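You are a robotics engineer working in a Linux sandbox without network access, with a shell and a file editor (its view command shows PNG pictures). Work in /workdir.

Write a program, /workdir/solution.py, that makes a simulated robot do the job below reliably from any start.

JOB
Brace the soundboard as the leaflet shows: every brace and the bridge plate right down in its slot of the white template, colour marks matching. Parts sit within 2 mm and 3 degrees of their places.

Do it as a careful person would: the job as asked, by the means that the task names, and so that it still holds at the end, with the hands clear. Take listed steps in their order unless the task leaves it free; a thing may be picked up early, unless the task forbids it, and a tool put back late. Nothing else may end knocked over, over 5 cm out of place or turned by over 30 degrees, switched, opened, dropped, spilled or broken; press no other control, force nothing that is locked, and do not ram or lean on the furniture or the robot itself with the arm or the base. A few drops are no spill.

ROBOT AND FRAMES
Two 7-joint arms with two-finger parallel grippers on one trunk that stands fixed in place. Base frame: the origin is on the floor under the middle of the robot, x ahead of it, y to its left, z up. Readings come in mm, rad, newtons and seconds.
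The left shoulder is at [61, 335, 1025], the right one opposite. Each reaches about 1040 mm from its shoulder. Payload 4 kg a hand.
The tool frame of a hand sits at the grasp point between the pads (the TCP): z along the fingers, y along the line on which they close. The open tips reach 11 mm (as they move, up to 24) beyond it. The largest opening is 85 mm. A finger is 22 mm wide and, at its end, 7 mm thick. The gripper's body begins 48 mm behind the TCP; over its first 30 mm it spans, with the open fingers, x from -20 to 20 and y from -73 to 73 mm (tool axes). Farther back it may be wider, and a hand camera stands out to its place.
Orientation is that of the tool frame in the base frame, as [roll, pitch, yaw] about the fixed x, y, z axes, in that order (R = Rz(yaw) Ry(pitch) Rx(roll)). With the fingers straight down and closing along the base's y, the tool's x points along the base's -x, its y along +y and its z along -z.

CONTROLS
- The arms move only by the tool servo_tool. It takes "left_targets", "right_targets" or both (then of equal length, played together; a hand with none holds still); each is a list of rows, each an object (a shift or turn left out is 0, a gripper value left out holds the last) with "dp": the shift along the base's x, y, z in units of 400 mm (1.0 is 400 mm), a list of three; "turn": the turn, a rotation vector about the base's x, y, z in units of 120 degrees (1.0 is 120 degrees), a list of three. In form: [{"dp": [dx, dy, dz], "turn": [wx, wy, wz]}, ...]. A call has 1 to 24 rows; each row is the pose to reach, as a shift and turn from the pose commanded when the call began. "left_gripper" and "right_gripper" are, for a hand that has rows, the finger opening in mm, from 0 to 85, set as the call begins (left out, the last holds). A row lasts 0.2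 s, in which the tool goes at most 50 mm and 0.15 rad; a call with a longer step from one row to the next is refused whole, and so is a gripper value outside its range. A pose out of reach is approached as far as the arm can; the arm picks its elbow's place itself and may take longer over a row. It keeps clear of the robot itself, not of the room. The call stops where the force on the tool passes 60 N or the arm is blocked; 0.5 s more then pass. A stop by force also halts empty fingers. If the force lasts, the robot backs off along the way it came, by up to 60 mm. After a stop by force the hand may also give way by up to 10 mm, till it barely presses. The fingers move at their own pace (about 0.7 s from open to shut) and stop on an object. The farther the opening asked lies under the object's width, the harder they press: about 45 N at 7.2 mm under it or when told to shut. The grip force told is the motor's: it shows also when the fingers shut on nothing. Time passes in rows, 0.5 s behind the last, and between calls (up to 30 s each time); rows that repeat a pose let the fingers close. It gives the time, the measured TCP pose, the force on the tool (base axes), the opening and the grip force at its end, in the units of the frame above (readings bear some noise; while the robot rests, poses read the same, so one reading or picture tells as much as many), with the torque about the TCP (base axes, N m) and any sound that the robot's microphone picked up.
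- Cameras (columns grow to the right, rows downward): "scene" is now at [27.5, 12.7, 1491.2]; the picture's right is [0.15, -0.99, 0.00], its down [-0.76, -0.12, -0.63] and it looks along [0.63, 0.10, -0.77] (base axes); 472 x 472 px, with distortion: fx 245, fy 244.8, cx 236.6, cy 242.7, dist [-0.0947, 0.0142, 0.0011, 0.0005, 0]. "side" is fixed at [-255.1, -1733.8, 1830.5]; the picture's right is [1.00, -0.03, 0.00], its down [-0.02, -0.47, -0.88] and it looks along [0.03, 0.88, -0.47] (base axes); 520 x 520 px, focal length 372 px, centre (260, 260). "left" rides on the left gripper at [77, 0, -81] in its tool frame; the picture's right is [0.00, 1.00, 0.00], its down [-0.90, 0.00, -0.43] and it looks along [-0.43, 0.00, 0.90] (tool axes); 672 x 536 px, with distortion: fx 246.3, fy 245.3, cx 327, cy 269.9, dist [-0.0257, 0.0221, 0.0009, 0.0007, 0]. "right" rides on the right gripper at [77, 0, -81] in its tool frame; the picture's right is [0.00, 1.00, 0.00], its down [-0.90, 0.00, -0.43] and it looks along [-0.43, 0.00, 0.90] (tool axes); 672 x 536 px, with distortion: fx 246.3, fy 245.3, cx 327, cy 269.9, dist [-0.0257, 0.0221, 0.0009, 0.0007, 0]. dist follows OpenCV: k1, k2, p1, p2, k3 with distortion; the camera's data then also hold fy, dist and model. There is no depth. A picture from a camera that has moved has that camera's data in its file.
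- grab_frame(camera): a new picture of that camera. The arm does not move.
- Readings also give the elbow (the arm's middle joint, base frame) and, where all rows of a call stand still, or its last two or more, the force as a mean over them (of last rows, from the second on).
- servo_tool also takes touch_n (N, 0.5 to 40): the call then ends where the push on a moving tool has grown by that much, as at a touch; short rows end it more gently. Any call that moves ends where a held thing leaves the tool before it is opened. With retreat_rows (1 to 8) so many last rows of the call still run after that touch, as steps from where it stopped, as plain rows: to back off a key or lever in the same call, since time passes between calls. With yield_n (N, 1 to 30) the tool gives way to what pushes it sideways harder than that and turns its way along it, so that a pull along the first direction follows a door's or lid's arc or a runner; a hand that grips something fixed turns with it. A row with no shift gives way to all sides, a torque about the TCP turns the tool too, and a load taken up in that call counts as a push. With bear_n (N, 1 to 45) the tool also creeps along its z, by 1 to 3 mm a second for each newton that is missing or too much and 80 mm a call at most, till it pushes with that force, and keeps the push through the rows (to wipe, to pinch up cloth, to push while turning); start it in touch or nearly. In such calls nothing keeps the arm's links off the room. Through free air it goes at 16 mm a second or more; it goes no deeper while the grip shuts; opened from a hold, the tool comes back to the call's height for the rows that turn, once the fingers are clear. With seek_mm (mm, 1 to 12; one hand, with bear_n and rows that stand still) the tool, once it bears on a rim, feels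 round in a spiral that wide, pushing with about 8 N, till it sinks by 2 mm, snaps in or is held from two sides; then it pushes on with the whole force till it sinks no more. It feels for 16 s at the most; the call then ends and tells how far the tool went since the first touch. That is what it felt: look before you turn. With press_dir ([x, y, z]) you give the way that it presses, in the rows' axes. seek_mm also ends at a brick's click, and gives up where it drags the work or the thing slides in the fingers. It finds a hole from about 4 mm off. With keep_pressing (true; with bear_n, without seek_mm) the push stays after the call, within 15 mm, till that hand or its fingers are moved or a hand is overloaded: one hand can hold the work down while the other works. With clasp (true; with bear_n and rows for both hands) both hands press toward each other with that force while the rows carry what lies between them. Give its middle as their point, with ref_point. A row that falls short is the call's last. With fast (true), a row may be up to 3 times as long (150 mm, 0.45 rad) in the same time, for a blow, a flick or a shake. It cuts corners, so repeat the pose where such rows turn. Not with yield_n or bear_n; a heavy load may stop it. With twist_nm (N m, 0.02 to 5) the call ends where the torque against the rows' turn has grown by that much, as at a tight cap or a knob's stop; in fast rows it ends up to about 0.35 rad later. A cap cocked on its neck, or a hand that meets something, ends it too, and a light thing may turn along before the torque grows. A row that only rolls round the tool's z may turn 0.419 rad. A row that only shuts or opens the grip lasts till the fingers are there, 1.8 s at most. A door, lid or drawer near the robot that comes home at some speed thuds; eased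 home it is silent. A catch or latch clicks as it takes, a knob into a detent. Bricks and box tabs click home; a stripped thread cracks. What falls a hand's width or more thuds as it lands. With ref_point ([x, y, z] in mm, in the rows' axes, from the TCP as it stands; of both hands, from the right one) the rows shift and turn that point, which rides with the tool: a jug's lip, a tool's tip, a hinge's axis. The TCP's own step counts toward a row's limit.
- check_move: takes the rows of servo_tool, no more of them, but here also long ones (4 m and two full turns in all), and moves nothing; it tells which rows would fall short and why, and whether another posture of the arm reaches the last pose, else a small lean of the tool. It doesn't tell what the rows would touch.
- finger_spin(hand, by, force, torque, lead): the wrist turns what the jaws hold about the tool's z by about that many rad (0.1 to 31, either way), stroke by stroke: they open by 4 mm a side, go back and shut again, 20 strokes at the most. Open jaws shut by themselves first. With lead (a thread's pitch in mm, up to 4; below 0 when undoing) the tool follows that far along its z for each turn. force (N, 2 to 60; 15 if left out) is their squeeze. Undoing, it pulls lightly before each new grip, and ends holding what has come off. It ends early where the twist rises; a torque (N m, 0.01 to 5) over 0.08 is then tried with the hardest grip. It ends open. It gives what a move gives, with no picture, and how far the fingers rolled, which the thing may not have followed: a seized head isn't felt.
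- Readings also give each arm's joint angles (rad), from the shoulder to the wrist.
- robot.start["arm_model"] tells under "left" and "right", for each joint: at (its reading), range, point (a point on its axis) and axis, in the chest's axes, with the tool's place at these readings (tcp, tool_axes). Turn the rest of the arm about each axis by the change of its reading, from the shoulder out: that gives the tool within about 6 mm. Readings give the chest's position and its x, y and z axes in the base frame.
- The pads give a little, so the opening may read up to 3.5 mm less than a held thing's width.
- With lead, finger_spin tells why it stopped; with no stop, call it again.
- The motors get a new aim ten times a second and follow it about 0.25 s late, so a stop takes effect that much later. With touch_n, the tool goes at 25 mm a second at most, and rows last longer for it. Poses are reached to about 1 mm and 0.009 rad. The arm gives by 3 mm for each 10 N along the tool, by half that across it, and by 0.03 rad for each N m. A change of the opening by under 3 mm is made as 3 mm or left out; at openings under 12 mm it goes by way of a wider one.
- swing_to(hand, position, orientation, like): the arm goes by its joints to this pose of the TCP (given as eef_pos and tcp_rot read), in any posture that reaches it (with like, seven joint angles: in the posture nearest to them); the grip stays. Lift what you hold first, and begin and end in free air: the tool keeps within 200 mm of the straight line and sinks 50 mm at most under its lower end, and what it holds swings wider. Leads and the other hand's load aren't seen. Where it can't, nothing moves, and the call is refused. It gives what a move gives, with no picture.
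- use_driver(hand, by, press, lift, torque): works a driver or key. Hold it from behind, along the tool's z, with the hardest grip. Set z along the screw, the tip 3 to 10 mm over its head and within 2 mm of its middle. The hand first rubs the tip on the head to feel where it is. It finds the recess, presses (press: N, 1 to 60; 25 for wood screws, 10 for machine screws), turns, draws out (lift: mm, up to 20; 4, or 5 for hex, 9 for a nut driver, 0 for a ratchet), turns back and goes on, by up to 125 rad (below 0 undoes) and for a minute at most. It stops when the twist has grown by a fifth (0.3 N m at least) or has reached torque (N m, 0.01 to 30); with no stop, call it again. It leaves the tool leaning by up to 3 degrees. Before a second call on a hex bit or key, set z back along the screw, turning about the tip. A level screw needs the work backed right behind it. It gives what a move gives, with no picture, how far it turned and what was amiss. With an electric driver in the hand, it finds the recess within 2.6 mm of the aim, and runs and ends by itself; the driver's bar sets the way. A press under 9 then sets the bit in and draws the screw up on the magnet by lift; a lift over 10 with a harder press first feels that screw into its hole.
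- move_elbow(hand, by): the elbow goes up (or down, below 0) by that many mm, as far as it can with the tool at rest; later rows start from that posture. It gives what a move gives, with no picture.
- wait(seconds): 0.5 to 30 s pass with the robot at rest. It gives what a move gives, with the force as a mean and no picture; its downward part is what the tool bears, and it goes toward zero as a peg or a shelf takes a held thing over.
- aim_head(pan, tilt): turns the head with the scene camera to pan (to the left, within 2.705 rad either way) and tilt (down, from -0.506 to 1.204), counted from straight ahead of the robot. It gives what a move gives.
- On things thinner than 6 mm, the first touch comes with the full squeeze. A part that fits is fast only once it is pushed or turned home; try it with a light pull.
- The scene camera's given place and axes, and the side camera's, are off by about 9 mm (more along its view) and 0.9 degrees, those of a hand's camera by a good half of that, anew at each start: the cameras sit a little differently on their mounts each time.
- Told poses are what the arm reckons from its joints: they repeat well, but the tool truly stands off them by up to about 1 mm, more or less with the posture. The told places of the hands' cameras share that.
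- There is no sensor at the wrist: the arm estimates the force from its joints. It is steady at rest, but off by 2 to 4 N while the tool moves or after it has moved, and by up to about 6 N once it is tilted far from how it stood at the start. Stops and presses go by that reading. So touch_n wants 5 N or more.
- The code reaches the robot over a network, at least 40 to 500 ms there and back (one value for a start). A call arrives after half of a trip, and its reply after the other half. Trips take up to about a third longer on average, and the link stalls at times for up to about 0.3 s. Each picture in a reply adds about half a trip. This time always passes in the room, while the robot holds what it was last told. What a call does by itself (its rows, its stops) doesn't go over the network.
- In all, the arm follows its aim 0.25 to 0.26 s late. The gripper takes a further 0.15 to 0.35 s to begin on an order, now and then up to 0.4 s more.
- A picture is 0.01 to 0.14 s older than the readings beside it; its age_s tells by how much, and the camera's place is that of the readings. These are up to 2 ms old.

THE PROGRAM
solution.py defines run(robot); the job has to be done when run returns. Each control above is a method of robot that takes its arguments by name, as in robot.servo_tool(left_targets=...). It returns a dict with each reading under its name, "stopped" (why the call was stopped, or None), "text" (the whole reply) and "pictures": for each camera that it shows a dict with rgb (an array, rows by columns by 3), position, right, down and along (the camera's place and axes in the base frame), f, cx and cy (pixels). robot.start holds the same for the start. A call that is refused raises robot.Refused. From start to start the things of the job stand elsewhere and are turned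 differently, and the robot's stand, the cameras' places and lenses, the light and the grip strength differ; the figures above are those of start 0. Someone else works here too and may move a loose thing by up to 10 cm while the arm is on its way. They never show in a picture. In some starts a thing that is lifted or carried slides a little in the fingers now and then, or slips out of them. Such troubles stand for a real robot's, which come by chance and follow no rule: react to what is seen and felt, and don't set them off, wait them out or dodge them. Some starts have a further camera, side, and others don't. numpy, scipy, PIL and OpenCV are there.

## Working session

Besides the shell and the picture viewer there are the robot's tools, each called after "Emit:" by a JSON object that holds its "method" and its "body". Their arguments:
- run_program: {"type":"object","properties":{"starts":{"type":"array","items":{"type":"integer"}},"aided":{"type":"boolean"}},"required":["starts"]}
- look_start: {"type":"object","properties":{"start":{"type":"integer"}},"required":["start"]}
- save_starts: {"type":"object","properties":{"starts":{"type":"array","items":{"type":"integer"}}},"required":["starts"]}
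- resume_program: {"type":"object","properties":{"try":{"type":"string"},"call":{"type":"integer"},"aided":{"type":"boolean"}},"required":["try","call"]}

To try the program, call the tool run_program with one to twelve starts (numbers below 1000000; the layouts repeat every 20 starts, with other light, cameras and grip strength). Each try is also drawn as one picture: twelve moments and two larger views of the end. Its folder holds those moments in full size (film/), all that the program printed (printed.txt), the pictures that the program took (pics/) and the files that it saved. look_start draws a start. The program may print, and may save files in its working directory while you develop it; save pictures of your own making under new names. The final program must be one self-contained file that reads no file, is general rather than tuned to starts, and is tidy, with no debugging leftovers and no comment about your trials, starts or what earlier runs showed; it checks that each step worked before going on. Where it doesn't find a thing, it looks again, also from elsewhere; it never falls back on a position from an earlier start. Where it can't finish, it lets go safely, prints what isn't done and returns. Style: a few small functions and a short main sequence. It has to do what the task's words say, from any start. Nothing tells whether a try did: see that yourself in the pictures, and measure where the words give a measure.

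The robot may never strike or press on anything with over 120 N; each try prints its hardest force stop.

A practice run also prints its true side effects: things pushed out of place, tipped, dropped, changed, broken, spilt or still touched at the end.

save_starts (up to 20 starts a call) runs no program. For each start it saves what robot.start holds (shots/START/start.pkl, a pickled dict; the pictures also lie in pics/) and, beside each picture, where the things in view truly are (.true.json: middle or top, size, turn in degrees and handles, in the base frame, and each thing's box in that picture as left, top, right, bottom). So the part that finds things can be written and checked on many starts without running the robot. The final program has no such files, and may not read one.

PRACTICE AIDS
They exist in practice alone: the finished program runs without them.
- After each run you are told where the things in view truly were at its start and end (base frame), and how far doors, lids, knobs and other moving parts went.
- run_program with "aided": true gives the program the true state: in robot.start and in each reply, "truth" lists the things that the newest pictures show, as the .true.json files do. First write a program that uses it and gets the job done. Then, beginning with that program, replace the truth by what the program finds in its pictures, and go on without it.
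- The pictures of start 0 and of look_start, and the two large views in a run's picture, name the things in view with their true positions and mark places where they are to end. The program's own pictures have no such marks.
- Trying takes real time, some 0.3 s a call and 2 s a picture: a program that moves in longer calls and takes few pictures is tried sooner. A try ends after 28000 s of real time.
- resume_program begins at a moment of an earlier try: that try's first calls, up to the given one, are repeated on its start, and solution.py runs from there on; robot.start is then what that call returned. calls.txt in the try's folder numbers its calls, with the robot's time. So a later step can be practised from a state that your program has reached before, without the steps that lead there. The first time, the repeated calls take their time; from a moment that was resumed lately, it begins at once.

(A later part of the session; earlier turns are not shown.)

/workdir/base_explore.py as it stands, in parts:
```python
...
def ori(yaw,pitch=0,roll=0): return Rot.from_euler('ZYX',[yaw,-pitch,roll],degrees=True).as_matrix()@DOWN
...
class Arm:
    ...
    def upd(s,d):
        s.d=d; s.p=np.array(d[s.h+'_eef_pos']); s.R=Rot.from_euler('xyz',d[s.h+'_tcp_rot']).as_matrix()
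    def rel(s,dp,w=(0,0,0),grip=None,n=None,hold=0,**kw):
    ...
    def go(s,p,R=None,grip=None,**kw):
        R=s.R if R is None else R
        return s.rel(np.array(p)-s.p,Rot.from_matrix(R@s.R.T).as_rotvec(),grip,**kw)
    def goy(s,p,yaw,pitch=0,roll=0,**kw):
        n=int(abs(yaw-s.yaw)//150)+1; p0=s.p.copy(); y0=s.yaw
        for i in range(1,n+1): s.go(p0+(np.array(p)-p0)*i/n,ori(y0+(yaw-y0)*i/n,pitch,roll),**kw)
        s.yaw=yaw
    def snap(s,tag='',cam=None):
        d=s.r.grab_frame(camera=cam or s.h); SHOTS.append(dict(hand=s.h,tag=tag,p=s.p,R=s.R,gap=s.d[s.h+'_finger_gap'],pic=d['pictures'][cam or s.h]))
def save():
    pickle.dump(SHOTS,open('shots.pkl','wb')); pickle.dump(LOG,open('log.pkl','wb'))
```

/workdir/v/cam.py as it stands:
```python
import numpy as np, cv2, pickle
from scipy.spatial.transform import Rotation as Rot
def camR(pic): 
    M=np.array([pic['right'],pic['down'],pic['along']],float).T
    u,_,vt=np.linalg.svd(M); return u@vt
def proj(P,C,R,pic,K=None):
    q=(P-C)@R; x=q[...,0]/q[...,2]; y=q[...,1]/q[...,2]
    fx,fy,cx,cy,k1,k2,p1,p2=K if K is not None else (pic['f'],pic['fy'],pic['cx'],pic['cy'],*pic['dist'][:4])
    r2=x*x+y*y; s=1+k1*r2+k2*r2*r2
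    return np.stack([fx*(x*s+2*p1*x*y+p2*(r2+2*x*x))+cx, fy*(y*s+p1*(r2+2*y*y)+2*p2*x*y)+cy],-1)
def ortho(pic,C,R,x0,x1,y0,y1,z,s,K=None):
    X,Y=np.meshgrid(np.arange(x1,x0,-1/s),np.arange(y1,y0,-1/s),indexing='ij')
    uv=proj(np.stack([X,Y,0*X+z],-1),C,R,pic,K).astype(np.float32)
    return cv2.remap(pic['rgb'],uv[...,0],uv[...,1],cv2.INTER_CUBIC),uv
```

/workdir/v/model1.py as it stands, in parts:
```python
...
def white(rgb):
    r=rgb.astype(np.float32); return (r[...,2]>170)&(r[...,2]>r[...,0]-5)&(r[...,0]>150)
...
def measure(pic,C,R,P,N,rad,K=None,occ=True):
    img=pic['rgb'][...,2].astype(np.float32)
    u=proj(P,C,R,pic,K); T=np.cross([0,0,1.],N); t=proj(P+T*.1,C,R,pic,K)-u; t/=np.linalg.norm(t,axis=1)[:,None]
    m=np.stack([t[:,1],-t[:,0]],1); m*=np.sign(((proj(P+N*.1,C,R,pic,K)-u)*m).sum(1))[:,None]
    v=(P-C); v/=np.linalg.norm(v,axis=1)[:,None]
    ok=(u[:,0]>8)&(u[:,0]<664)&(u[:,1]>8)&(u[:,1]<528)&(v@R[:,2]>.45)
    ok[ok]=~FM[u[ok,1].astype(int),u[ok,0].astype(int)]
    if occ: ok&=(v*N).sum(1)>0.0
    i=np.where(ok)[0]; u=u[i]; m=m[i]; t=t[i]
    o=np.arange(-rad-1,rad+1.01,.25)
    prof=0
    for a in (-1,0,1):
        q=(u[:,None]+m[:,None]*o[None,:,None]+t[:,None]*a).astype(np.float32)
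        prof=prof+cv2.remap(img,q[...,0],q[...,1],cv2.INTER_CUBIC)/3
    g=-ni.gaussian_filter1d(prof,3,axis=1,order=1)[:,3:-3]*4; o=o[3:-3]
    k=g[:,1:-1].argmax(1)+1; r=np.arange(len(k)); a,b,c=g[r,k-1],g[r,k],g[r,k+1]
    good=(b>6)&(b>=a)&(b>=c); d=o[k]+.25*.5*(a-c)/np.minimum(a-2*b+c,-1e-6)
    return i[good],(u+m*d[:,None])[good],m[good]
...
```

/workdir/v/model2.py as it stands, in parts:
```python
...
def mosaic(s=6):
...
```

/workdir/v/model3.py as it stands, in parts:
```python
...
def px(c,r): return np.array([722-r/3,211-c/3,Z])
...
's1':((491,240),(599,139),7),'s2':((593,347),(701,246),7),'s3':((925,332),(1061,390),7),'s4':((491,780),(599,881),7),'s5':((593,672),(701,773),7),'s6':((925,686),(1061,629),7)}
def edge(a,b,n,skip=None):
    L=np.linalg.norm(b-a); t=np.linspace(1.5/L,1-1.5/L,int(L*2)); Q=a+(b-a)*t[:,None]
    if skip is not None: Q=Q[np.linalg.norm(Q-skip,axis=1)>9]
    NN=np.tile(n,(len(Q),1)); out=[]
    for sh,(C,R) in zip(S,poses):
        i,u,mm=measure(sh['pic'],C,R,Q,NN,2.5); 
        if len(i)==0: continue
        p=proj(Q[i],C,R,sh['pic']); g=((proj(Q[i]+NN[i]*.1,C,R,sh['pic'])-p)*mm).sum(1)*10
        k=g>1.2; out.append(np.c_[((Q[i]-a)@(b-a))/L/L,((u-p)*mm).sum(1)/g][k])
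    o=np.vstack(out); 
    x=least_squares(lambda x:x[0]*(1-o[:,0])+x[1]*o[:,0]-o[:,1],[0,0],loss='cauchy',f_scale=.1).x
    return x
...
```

View /workdir/v/a.png

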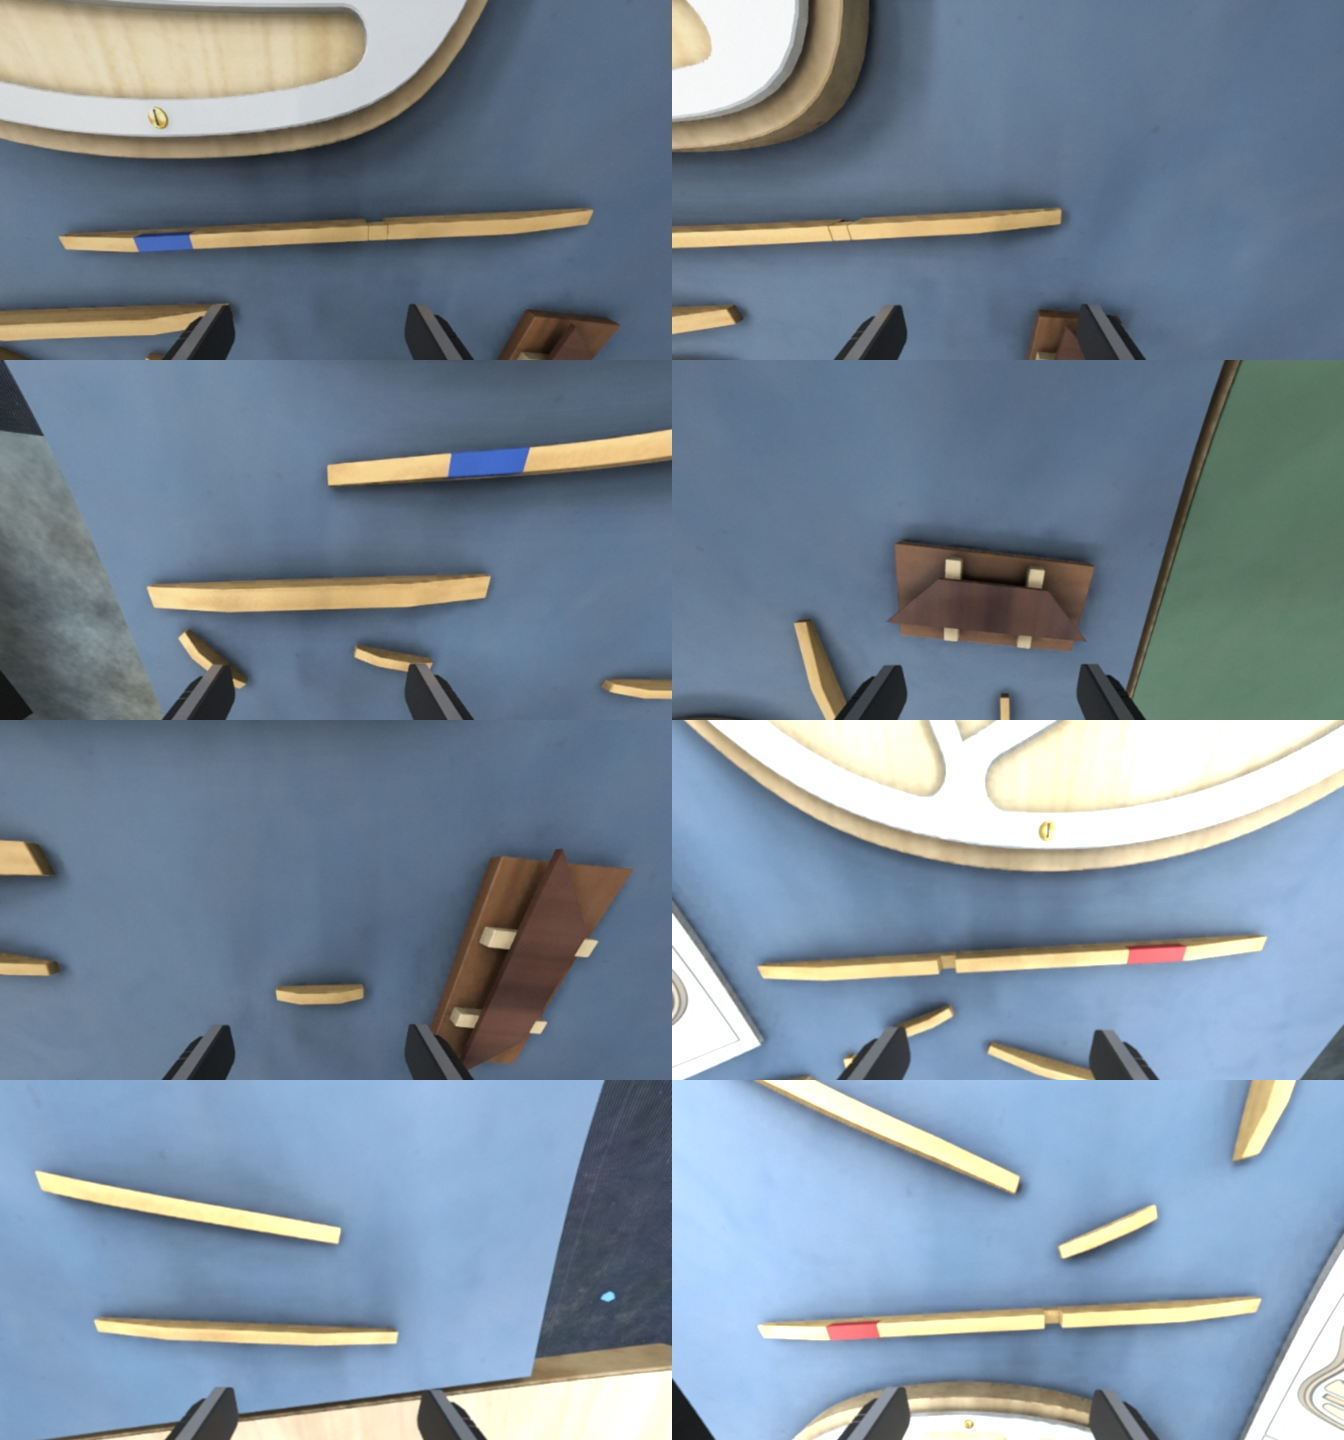

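```bash
cd /workdir; sed -i 's/    i=np.where(ok)\[0\]; u=u\[i\]; m=m\[i\]; t=t\[i\]/    i=np.where(ok)[0]; u=u[i]; m=m[i]; t=t[i]\n    if len(i)==0: return i,u,m/' v/model1.py; time python3 v/model3.py
```

```text
Traceback (most recent call last):
  File "/workdir/v/model3.py", line 25, in <module>
    e3=edge(a-n*w/2,a+n*w/2,d).mean(); e4=edge(b-n*w/2,b+n*w/2,-d).mean()
       ~~~~^^^^^^^^^^^^^^^^^^^
  File "/workdir/v/model3.py", line 16, in edge
    o=np.vstack(out);
ValueError: need at least one array to concatenate

real	0m0.670s
user	0m0.819s
sys	0m0.056s
```

```bash
cd /workdir; python3 - <<'E'
s=open('v/model3.py').read()
s=s.replace("def edge(a,b,n,skip=None):","def edge(a,b,n,skip=None,occ=OCC):").replace("Q,NN,2.5)","Q,NN,2.5 if occ else 1.5,occ=occ)")
s=s.replace("    o=np.vstack(out); \n","    if sum(map(len,out))<8: return edge(a,b,n,skip,False)\n    o=np.vstack(out)\n").replace("def px(","OCC=len(sys.argv)<2\ndef px(")
open('v/model3.py','w').write(s)
E
python3 v/model3.py x; python3 v/model3.py
```

```text
[552.138 -17.309 766.942] [-0. -1.  0.] [0.603 0.602]
red [-20.37 -21.84] 46.99 290.88 9.3
blue [-20.23  21.68] -46.99 290.67 9.21
thick [140.     0.01] -89.98 181.41 13.24
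long [-110.16   14.84] -74.52 168.89 8.24
shortT [-143.98  -27.48] -66.43 132.94 8.09
s1 [-46.69 106.64] 42.96 49.18 7.64
s2 [-12.8   70.79] 42.97 49.25 7.65
s3 [102.48  49.47] -22.82 49.59 7.61
s4 [ -46.71 -106.82] -43.04 49.33 7.72
s5 [-12.71 -70.89] -43.0 49.48 7.73
s6 [102.46 -49.48] 22.8 49.43 7.7
plate [-68.504  59.665] [-39.27   29.566]
plate [-39.032  29.854] [-38.994 -29.813]
plate [-39.133 -29.652] [-68.759 -59.692]
plate [-68.744 -59.819] [-68.648  59.514]
[-72.995  90.847]
[-85.326  79.177]
[-85.292 -78.823]
[-72.957 -90.487]
[-200.642    0.153]
[52.004 97.206]
[ 52.045 -96.794]
[185.357   0.234]
[552.166 -17.327 766.942] [-0. -1.  0.] [0.602 0.602]
red [-20.33 -21.79] 46.99 291.06 9.41
blue [-20.18  21.63] -46.99 290.8 9.33
thick [140.07   0.05] -89.92 181.48 13.46
long [-110.25   14.79] -74.51 168.91 8.48
shortT [-144.25  -27.42] -66.42 133.32 8.51
s1 [-46.64 106.74] 42.98 49.47 7.78
s2 [-12.72  70.89] 43.0 49.55 7.77
s3 [102.48  49.49] -22.83 49.73 7.66
s4 [ -46.8  -106.83] -42.91 49.48 7.83
s5 [-12.72 -70.9 ] -42.99 49.57 7.84
s6 [102.49 -49.48] 22.84 49.58 7.74
plate [-68.536  59.622] [-39.207  29.618]
plate [-38.96   29.825] [-38.962 -29.842]
plate [-39.18 -29.65] [-68.804 -59.692]
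plate [-68.686 -59.848] [-68.608  59.485]
[-73.014  90.817]
[-85.345  79.148]
[-85.309 -78.852]
[-72.973 -90.516]
[-200.66     0.122]
[51.985 97.179]
[ 52.029 -96.821]
[185.34   0.21]
```

```bash
cd /workdir; cat > v/t3.py <<'E'
import sys; sys.path.insert(0,'v')
from cam import *
import json
ims=[]
for s in (0,5,10,14,17,18,19,15,6,4):
    st=pickle.load(open(f'shots/{s}/start.pkl','rb')); p=st['pictures']['left']
    b=[t for t in json.load(open(f'shots/{s}/pics/000_right.true.json'))['things'] if 'soundboard' in t['name']][0]['centre']
    o,_=ortho(p,p['position'],camR(p),b[0]-280,b[0]+320,b[1]+200,b[1]+620,745,.7)
    ims.append(o[:420,:294,::-1])
cv2.imwrite('v/a.png',np.vstack([np.hstack(ims[:5]),np.hstack(ims[5:])]))
E
python3 v/t3.py
```

```text
(no output)
```

View /workdir/v/a.png

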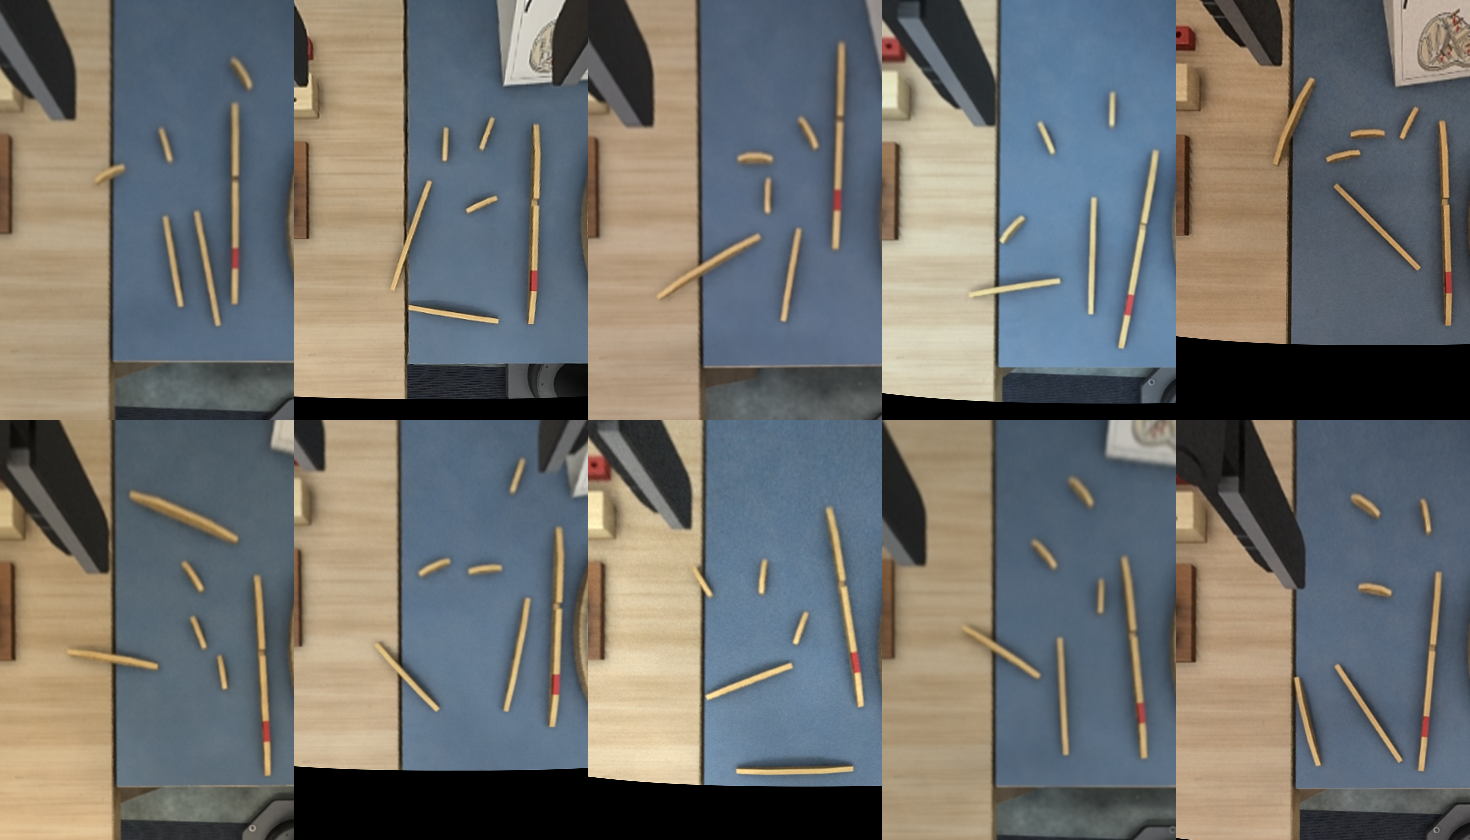

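```bash
cd /workdir; cat base_explore.py > solution.py; cat >> solution.py <<'E'
def err(a,p,R): return np.array(p)-a.p, Rot.from_matrix(R@a.R.T).as_rotvec()
def run(robot):
    L,R=Arm(robot,'left'),Arm(robot,'right')
    L.go([350,500,1050]); out=[]
    for p,yaw in (([550,-20,850],-137),([480,80,850],-45),([640,-20,850],-110)):
        Rt=ori(yaw); p=np.array(p,float)
        for mode in ('g1','g.5','ramp','learn','learn2'):
            R.goy(p+[10,-20,30],yaw+5); R.goy(p+[0,0,6*(mode=='ramp')],yaw); E=[]
            for i in range(14):
                e,w=err(R,p,Rt); E.append(np.r_[e,w*1000])
                if mode=='g1': R.rel(e,w)
                elif mode=='g.5': R.rel(e*.5,w*.5)
                elif mode=='ramp': e[2]=-.5; R.rel(e*.6,w*.6)
                elif mode in('learn','learn2'):
                    off,ow=(np.array([0,0,5.]),np.zeros(3)) if mode=='learn' else (np.array([2,2,4.]),np.array([.0,.0,.02]))
                    g=.7; rows=[{'dp':list((e*g+off*k)/400),'turn':list(np.degrees(w*g+ow*k)/120)} for k in (1,1,.66,.33,0,0)]
                    R.upd(robot.servo_tool(right_targets=rows))
            out.append((mode,yaw,np.array(E)))
    pickle.dump(out,open('out.pkl','wb'))
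    rows=[{'dp':[0,0,0],'turn':[0,0,1.0]},{'dp':[0,0,0],'turn':[0,0,1.45]},{'dp':[.5,0,0],'turn':[0,0,0]}]
    d=robot.check_move(right_targets=rows); print(d)
    d=robot.check_move(right_targets=[{'dp':[0,0,0],'turn':[0,0,.5]}]); print(d)
    R.goy([552,16,800],-90,grip=0)
    d=R.rel([0,0,-14],n=7,touch_n=6); print(d['stopped'],R.p,d['right_contact_force']); R.snap('touch')
    d=robot.wait(seconds=0.5); print(d['right_eef_pos'],d['right_contact_force'])
    R.rel([0,0,3]); print(R.p,R.d['right_contact_force']); R.rel([0,0,-6],n=12,touch_n=6); print(R.p,R.d['right_contact_force'])
    for i in range(3): R.rel([0,0,-1]); print(R.p,R.d['right_contact_force'])
    R.rel([0,0,20]); print(R.p); R.goy([552,16+100,800],-90); R.goy([552-60,16+140,800],-90)
    R.goy([552,-107,800],0); d=R.rel([0,0,-20],n=20,touch_n=6); print(d['stopped'],R.p,d['right_contact_force']); R.rel([0,0,40])
    R.goy([370,-100,830],0); R.go([370,-100,775]); d=R.rel([0,0,-20],n=20,touch_n=6); print(d['stopped'],R.p,d['right_contact_force']); R.rel([0,0,40])
    save()
E
```

```text
(no output)
```

Emit:
{"method": "run_program", "body": {"starts": [7]}}

```text
start 7: the program ran to its end; ended at 315 s after 262 calls; force stops 0; side effects: none; picture: runs/005_start7/film.png
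truly, at the start (base frame, mm): red-marked cross brace middle [569.0, 243.0, 747.0], turned 4.0 degrees; blue-marked cross brace middle [612.0, -254.0, 747.0], turned 3.0 degrees; thick upper brace middle [462.0, -314.0, 748.0], turned 2.0 degrees; long tone bar middle [511.0, 390.0, 747.0], turned 168.0 degrees; short tone bar middle [515.0, 330.0, 747.0], turned 161.0 degrees; short brace middle [623.0, 289.0, 745.0], turned 24.0 degrees; short brace middle [738.0, 349.0, 745.0], turned 15.0 degrees; short brace middle [674.0, 342.0, 745.0], turned -78.0 degrees; short brace middle [507.0, -356.0, 745.0], turned -12.0 degrees; short brace middle [397.0, -358.0, 745.0], turned -51.0 degrees; short brace middle [671.0, -377.0, 745.0], turned 1.0 degrees; rosewood bridge plate middle [770.0, -369.0, 759.0], turned -7.0 degrees; spruce soundboard middle [552.0, -9.0, 754.0], turned -90.0 degrees; leaflet middle [849.0, 106.0, 873.0], turned -85.0 degrees; wing nut middle [557.0, 622.0, 759.0], turned -48.0 degrees; wing nut middle [602.0, 622.0, 759.0], turned -48.0 degrees
truly, at the end (base frame, mm): red-marked cross brace middle [569.0, 243.0, 747.0], turned 4.0 degrees; blue-marked cross brace middle [612.0, -254.0, 747.0], turned 3.0 degrees; thick upper brace middle [462.0, -314.0, 748.0], turned 2.0 degrees; long tone bar middle [511.0, 390.0, 747.0], turned 168.0 degrees; short tone bar middle [515.0, 330.0, 747.0], turned 161.0 degrees; short brace middle [623.0, 289.0, 745.0], turned 24.0 degrees; short brace middle [738.0, 349.0, 745.0], turned 15.0 degrees; short brace middle [674.0, 342.0, 745.0], turned -78.0 degrees; short brace middle [507.0, -356.0, 745.0], turned -12.0 degrees; short brace middle [397.0, -358.0, 745.0], turned -51.0 degrees;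 short brace middle [671.0, -377.0, 745.0], turned 1.0 degrees; rosewood bridge plate middle [770.0, -369.0, 759.0], turned -7.0 degrees; spruce soundboard middle [552.0, -9.0, 754.0], turned -90.0 degrees; wing nut middle [557.0, 622.0, 759.0], turned -48.0 degrees; wing nut middle [557.0, 680.0, 759.0], turned -70.0 degrees; wing nut middle [602.0, 622.0, 759.0], turned -48.0 degrees
{'stopped': None, 'text': 'right hand would fall short: row 2, 3 (row 2: joint 7 at its end (1 is at the shoulder); short by 1.0 mm and 0.209 rad; no clear posture reaches the last pose from here)', 'right hand would fall short': 'row 2, 3 (row 2: joint 7 at its end (1 is at the shoulder); short by 1.0 mm and 0.209 rad; no clear posture reaches the last pose from here)', 'pictures': {}}
{'stopped': None, 'text': 'every row is in reach', 'every row is in reach': '', 'pictures': {}}
right [552.7  16.4 791.2] stopped in row 7 (right hand): the force on the tool changed by as much as was asked; the commanded pose now lies on the row's line, as far along as the tool got []
stopped in row 7 (right hand): the force on the tool changed by as much as was asked; the commanded pose now lies on the row's line, as far along as the tool got [552.7  16.4 791.2] [0.1, 0.2, -0.2]
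[552.8, 16.5, 791.2] [0.3, 0.4, -0.7]
[552.   16.1 794.5] [0.0, 0.1, -0.8]
[552.4  16.2 791.2] [-0.5, -1.3, 3.9]
[552.4  16.2 791.2] [-1.0, -1.7, 5.7]
[552.4  16.2 791.2] [-1.5, -2.1, 7.2]
[552.4  16.2 791.2] [-2.0, -2.6, 8.8]
[551.8  16.3 805.1]
right [ 552.  -107.2  783.8] stopped in row 20 (right hand): the force on the tool changed by as much as was asked; the commanded pose now lies on the row's line, as far along as the tool got []
stopped in row 20 (right hand): the force on the tool changed by as much as was asked; the commanded pose now lies on the row's line, as far along as the tool got [ 552.  -107.2  783.8] [1.2, -1.3, 1.0]
right [370.  -99.3 763.9] stopped in row 14 (right hand): the force on the tool changed by as much as was asked; the commanded pose now lies on the row's line, as far along as the tool got []
stopped in row 14 (right hand): the force on the tool changed by as much as was asked; the commanded pose now lies on the row's line, as far along as the tool got [370.  -99.3 763.9] [-0.4, -1.9, -0.7]
```

```bash
cd /workdir; python3 - <<'E'
import pickle,numpy as np
np.set_printoptions(precision=1,suppress=True,linewidth=220)
for mode,yaw,E in pickle.load(open('runs/005_start7/out.pkl','rb')):
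    print(f'{mode:6s}',yaw,'xy',np.hypot(E[:,0],E[:,1]),'yaw',E[:,5].round().astype(int))
L=pickle.load(open('runs/005_start7/log.pkl','rb'))
print(L[-14][5]['text'][:900])
E
```

```text
g1     -137 xy [0.4 0.2 0.8 1.2 1.  0.3 0.1 0.7 1.  0.9 0.9 0.6 0.1 0.4] yaw [ 3  1 -8  3  1  1 -8  1  1  1  1  1 -7  1]
g.5    -137 xy [0.3 0.4 0.5 0.5 0.5 0.5 0.1 0.1 0.  0.3 0.3 0.2 0.4 0.4] yaw [-6 -6  3  3  3 -6 -6  3  3  3 -6 -6  3  3]
ramp   -137 xy [0.6 0.8 1.1 0.4 0.4 0.4 0.3 0.4 0.6 0.1 0.3 0.4 0.3 0.7] yaw [-4  5  5 -2 -2 -2 -2 -2  7 -2 -2 -2 -4  6]
learn  -137 xy [0.5 0.3 0.1 0.1 0.6 0.2 0.3 0.6 0.6 0.5 0.7 0.5 0.4 0.5] yaw [ 5 -6  3  3 -4 -4 -4  5 -2 -2 -2  6 -2 -2]
learn2 -137 xy [0.1 0.3 0.5 0.6 0.3 0.4 0.7 0.5 0.8 0.3 0.4 0.3 0.1 0. ] yaw [-1  1  1 -1 -2 -4  1 -2  5 -5 -2  3 -6  1]
g1     -45 xy [1.  0.6 0.5 0.4 0.4 1.5 1.4 0.2 0.2 0.4 0.4 0.6 0.9 0.8] yaw [-2  7 -4 -2  3 -4  5 -4 -4  5  5 -4 -4  5]
g.5    -45 xy [1.3 0.7 0.8 0.4 0.3 0.4 0.4 0.6 0.6 0.9 0.2 0.3 0.1 0.3] yaw [-2 -2 -2  7  0  1  1  2  2  0  1 -6 -6  3]
ramp   -45 xy [0.6 0.5 0.6 0.5 0.3 0.3 0.4 0.6 0.6 0.7 0.4 0.6 1.  0.7] yaw [-2 -2 -3 -2  7 -4 -2 -2  5  5 -4 -4  5 -4]
learn  -45 xy [0.7 0.4 0.4 0.5 0.3 0.3 0.2 0.2 0.3 0.1 0.3 0.3 0.4 0.3] yaw [-2 -2 -2 -2  5  5 -4 -4  5 -4 -4  5  5 -4]
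learn2 -45 xy [1.3 0.8 0.6 0.9 0.3 0.1 0.6 0.3 0.4 0.4 0.7 0.5 0.3 0.7] yaw [ 3 -4  3 -7  0 -2  4 -2 -2 -2  5 -4  3  0]
g1     -110 xy [1.4 1.8 0.6 0.3 0.4 0.6 1.  0.3 0.2 0.2 0.3 0.1 0.1 0.1] yaw [ 7 -3 -5  6 -3 -3  6 -1 -1 -2 -1 -1  7 -1]
g.5    -110 xy [1.  0.8 0.3 0.3 0.3 0.9 0.9 0.3 0.4 0.7 1.  0.2 0.8 0.8] yaw [ 0 -1 -1 -1 -1  0 -2  7  7 -3 -3 -3  4  4]
ramp   -110 xy [2.2 0.5 0.5 0.5 0.9 0.7 0.7 0.4 0.5 0.5 0.8 0.1 0.8 0.3] yaw [-3  4  4 -5 -5  6  4 -5 -5  4  4  4 -5 -5]
learn  -110 xy [0.8 0.6 0.6 0.4 0.5 0.2 0.  0.2 0.3 0.4 0.4 0.4 0.4 0.4] yaw [-1  5 -3 -3  6 -3 -3  5  5 -3 -3  5 -3  6]
learn2 -110 xy [0.5 0.8 0.1 0.2 0.5 0.2 0.4 0.3 0.1 0.3 0.4 0.2 0.4 0.1] yaw [ 6  1 -3  6 -3 -5  2 -2  7 -3  5 -3 -2 -2]
clock: 293.9
left_eef_pos: [350.6, 499.3, 1050.5]
left_tcp_rot: [3.141, 0.0, -3.141]
left_contact_force: [-0.5, -1.2, 0.6]
left_wrist_torque: [0.0, 0.11, -0.17]
left_finger_gap: 85.2
left_grasp_force: 0.0
left_joint angles: [-1.51, 0.789, -1.878, 1.737, 0.747, 1.665, 2.745]
left_elbow: [64.0, 625.0, 1326.0]
right_eef_pos: [552.4, 16.2, 791.2]
right_tcp_rot: [3.141, 0.002, 1.571]
right_contact_force: [-0.5, -1.3, 3.9]
right_wrist_torque: [0.07, 0.18, 0.01]
right_finger_gap: 0.0
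right_grasp_force: 33.1
right_joint angles: [0.531, 0.949, -0.168, 1.208, 0.164, 0.998, 0.852]
right_elbow: [357.1, -161.9, 1270.0]
right joints allow a turn about the tool's z of: [4.538, -2.618]
chest position: [-0.2, 0.1, 1024.9]
chest axes: [[1.0, 0.0, 0.0001], [0.0, 1.0, 0.0], [-0.0001, 0.0, 1.0]]
head pan, tilt: [0.03, 0.846]
```

```bash
cd /workdir; cat > v/model4.py <<'E'
import sys; sys.path.insert(0,'v')
from model1 import *
P,N,poses=pickle.load(open('v/m2.pkl','rb')); Z=P[0,2]; O,B=pickle.load(open('v/m3.pkl','rb'))
m=np.load('v/mosaic.npy'); w=ni.binary_opening(white(m),iterations=2)
# close the dots and screws
lab,n=ni.label(~w); sz=ni.sum(~w,lab,range(1,n+1)); w|=np.isin(lab,1+np.where(sz<36*90)[0])
cs,_=cv2.findContours(w.astype(np.uint8),cv2.RETR_LIST,cv2.CHAIN_APPROX_NONE)
out=[]
for c in cs:
    c=c[:,0].astype(float)
    if len(c)<500: continue
    Q=np.c_[722-c[:,1]/6,211-c[:,0]/6]
    Q=ni.gaussian_filter1d(Q,4,axis=0,mode='wrap')[::4]
    area=cv2.contourArea(Q.astype(np.float32),True)
    if abs(area)>2e4: sg=np.sign(area)
    else: sg=-np.sign(area)
    Q=Q[::int(sg)]   # white lies to the left
    for it in range(3):
        T=np.roll(Q,-2,0)-np.roll(Q,2,0); T/=np.linalg.norm(T,axis=1)[:,None]; NN=np.c_[T[:,1],-T[:,0],0*T[:,0]]; PP=np.c_[Q,0*Q[:,0]+Z]
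        obs=[[] for _ in Q]
        for sh,(C,R) in zip(S,poses):
            i,u,mm=measure(sh['pic'],C,R,PP,NN,1.5,occ=False)
            if not len(i): continue
            a=proj(PP[i],C,R,sh['pic']); g=((proj(PP[i]+NN[i]*.1,C,R,sh['pic'])-a)*mm).sum(1)*10
            for j,dd,gg in zip(i,((u-a)*mm).sum(1)/g,g):
                if gg>1.1: obs[j].append(dd)
        d=np.array([np.median(o) if o else 0 for o in obs]); Q=Q+NN[:,:2]*ni.gaussian_filter1d(d,1.5,mode='wrap')[:,None]
    q=((np.c_[Q,0*Q[:,0]+Z]-O)@B)[:,:2]*1.001
    print(len(out),q.mean(0),round(area),len(cv2.approxPolyDP(q.astype(np.float32),.25,True)))
    out.append(q)
pickle.dump(out,open('v/m4.pkl','wb'))
E
python3 v/model4.py
```

```text
0 [ -74.928 -123.552] -1336 23
1 [ -46.858 -106.887] -403 10
2 [-27.417 -90.86 ] -1505 24
3 [109.1   -80.881] -1443 28
4 [-12.77  -70.932] -397 11
5 [102.599 -49.517] -413 10
6 [ 18.127 -61.741] -2777 27
7 [-165.09  -51.4 ] -5366 32
8 [-144.22   -27.387] -1164 11
9 [80.304  0.009] -7356 25
10 [-57.628   0.195] -2714 11
11 [102.45   49.537] -401 11
12 [165.503  -0.112] -3431 26
13 [-12.75   70.926] -396 11
14 [140.108  -0.127] -2476 12
15 [-93.431  43.223] -2569 23
16 [18.132 61.806] -2763 27
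17 [-110.344   15.063] -1465 11
18 [109.048  80.873] -1429 28
19 [-27.346  90.747] -1487 21
20 [-143.471   40.881] -5547 39
21 [-46.74  106.731] -391 11
22 [-23.146  -2.759] -5597 64
23 [-74.777 123.453] -1308 25
24 [-8.759 -0.027] 93715 98
```

```bash
cd /workdir; cat > v/model5.py <<'E'
import pickle,numpy as np,cv2,textwrap
from scipy.optimize import least_squares
C=pickle.load(open('v/m4.pkl','rb'))
def dist(V,Q):
    A=V[:-1];D=V[1:]-A; t=(((Q[:,None]-A)*D).sum(2)/(D*D).sum(1)).clip(0,1); E=Q[:,None]-A-t[...,None]*D; d=np.linalg.norm(E,axis=2); k=d.argmin(1); r=np.arange(len(Q))
    return d[r,k]*np.sign(D[k,0]*E[r,k,1]-D[k,1]*E[r,k,0])
def fit(q,Q,half=False,tol=.38):
    if half:
        k=np.where((q[:,1]>0)&(np.roll(q[:,1],1)<=0))[0][0]; q=np.roll(q,-k,0); q=q[q[:,1]>0]; Q=np.c_[Q[:,0],abs(Q[:,1])]
    V=cv2.approxPolyDP(q.astype(np.float32),tol,not half)[:,0].astype(float)
    def mk(x):
        W=V+x.reshape(-1,2)
        if half: W[[0,-1],1]=0; return W
        return np.vstack([W,W[:1]])
    r=least_squares(lambda x:np.r_[dist(mk(x),Q),.1*x],np.zeros(V.size),max_nfev=15); W=mk(r.x); print(len(V),dist(W,Q).std().round(3),abs(dist(W,Q)).max().round(2))
    return W if half else W[:-1]
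M=np.array([1,-1])
def txt(L): return ';\n'.join(textwrap.fill(' '.join(f'{a:.1f},{b:.1f}'.replace('.0','').replace('-0,','0,') for a,b in V),112,initial_indent='    ',subsequent_indent='    ') for V in L)
halves=[fit(C[i],C[i],True) for i in (24,9,12)]
pairs=[fit(C[a],np.vstack([C[a],C[b]*M])) for a,b in ((23,0),(19,2),(18,3),(16,6))]
single=[fit(C[i],C[i]) for i in (7,15,20)]
s='HALVED = """\n%s"""\nPAIRED = """\n%s"""\nSINGLE = """\n%s"""\n'%(txt(halves),txt(pairs),txt(single)); open('v/outline.txt','w').write(s); print(s)
E
python3 v/model5.py
```

```text
42 0.092 0.28
12 0.073 0.18
13 0.069 0.32
18 0.147 0.38
17 0.098 0.34
21 0.076 0.26
22 0.088 0.25
25 0.051 0.17
17 0.055 0.23
35 0.045 0.2
HALVED = """
    191.4,0 191.1,19 189.8,39 187.1,59.1 184.3,71.1 181.3,80.1 177.4,88.2 172.7,95 166.3,101.5 158.5,106.8
    150.3,110.8 141.3,113.6 132.3,115.1 122.2,115.5 106.9,113.7 68.4,104.3 56.3,103 44.3,103.6 32.1,106.3
    16.6,112.2 -23.4,134.2 -38.2,140.4 -51.1,144.5 -65.1,147.7 -79.7,149.5 -92.7,150 -106.3,149.3 -116.6,147.6
    -126.7,145.1 -137.8,140.9 -147.6,135.8 -156.9,129.6 -167.4,120.5 -175,112.1 -181.3,103.6 -187.8,92.3
    -194.1,77.8 -198,65.3 -201.6,50.4 -204,35.9 -206,17.7 -206.6,0;
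    20.1,0 20.7,3.2 22.9,6.4 61.8,48.2 64.5,49.9 67.7,50.7 71.5,50 119.8,29.6 122.5,28 124.5,25.6 125.6,22.2
    125.8,0;
    154.6,0 154.6,69.6 155.6,73.2 157.9,75.9 160.7,77.3 164.1,77.7 167.9,76.3 170.7,73.4 173.2,66.4 176.1,51.1
    178.1,34.2 179.1,16.5 179.3,0"""
PAIRED = """
    -100.6,131.4 -98.3,135.7 -93.8,138.1 -84.5,138 -74.1,137 -59.8,134.5 -52.4,132.1 -49.1,128.3 -48.4,124.3
    -49.4,121 -50.9,118.8 -68.1,102.8 -71.3,101.1 -75.2,101 -77.8,102.1 -80,103.7 -98.5,123.6 -100.3,126.7;
    -3.2,109.3 -0.6,105.9 0.1,103 -0.1,100.5 -1.9,96.9 -34.8,66.3 -39,64.7 -43.2,65.5 -46.3,67.6 -53,75.1
    -54.2,77.8 -54.4,81 -53.5,83.9 -51.7,86.4 -21.5,114.4 -17.3,115.7 -13.6,115.2;
    92.7,97.8 100.2,100.1 115.9,103 120.6,102.3 123.4,99.9 125,97.5 125.7,94.1 125.7,67.3 125.2,62.6 122.7,58.8
    118.7,56.9 114.2,57.3 94,65.8 90.8,68.1 89.1,71.4 88.8,74.6 89.6,77.4 92.8,82 89.1,86.7 88.4,90.8 89.7,94.7;
    53.3,89.6 56.2,86.2 57,82.7 56.5,79.8 54.7,76.9 18.8,38.2 5.7,24.3 2.9,22.8 -0.8,22.2 -5.1,23.7 -19.2,38.7
    -20.8,42.8 -20.5,46.3 -18.6,49.7 18,83.7 18.6,84.7 19.4,89.8 22,93.2 25.1,94.7 28.3,95 40,92.3 50.2,91"""
SINGLE = """
    -188.6,24 -185.8,24.6 -182.4,24 -179.7,22.4 -177.5,19.2 -125.7,-99.6 -121.5,-104.5 -120.9,-108.7
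    -122.2,-112.8 -131.7,-123 -135.5,-125.7 -140.4,-126.2 -146.1,-122.8 -155.3,-115.7 -163.6,-107.4 -170.5,-98.4
    -177.4,-86.8 -182.9,-73.5 -187.3,-59.3 -190.8,-42.6 -193.3,-24.2 -194.3,-10.1 -194.4,6.1 -193.8,17.4
    -192.1,21.3;
    -110.1,94.3 -105.5,93.8 -102.4,91.6 -79,66.4 -76.8,63 -76.4,57.3 -76.4,-0.2 -77.8,-4.1 -80.6,-6.8 -82.7,-7.7
    -85.9,-8 -88.7,-7.3 -91.5,-5.2 -93.6,-1.5 -116.9,82.9 -117.2,87.6 -114.8,91.9;
    -138.9,125.8 -135.8,125.6 -132.9,124.2 -126.9,117.9 -125.4,114.1 -126.2,109.3 -129,106.1 -132.4,104.6
    -145.4,100.9 -146,99.7 -107.8,-38.5 -107.5,-42.1 -109,-45.7 -111.6,-48.2 -114.8,-49.4 -118.1,-49.2
    -120.7,-48.1 -122.8,-46 -124.4,-43.2 -162.4,43.7 -164.2,44.9 -177.9,39 -181.7,38.4 -184.8,39.1 -187,40.7
    -188.5,42.6 -189.6,45.9 -189.4,49.6 -184.7,67.6 -178.8,82.8 -172.8,94.3 -166.3,103.5 -160.3,110.1
    -149.7,119.9 -142.3,124.8"""
```

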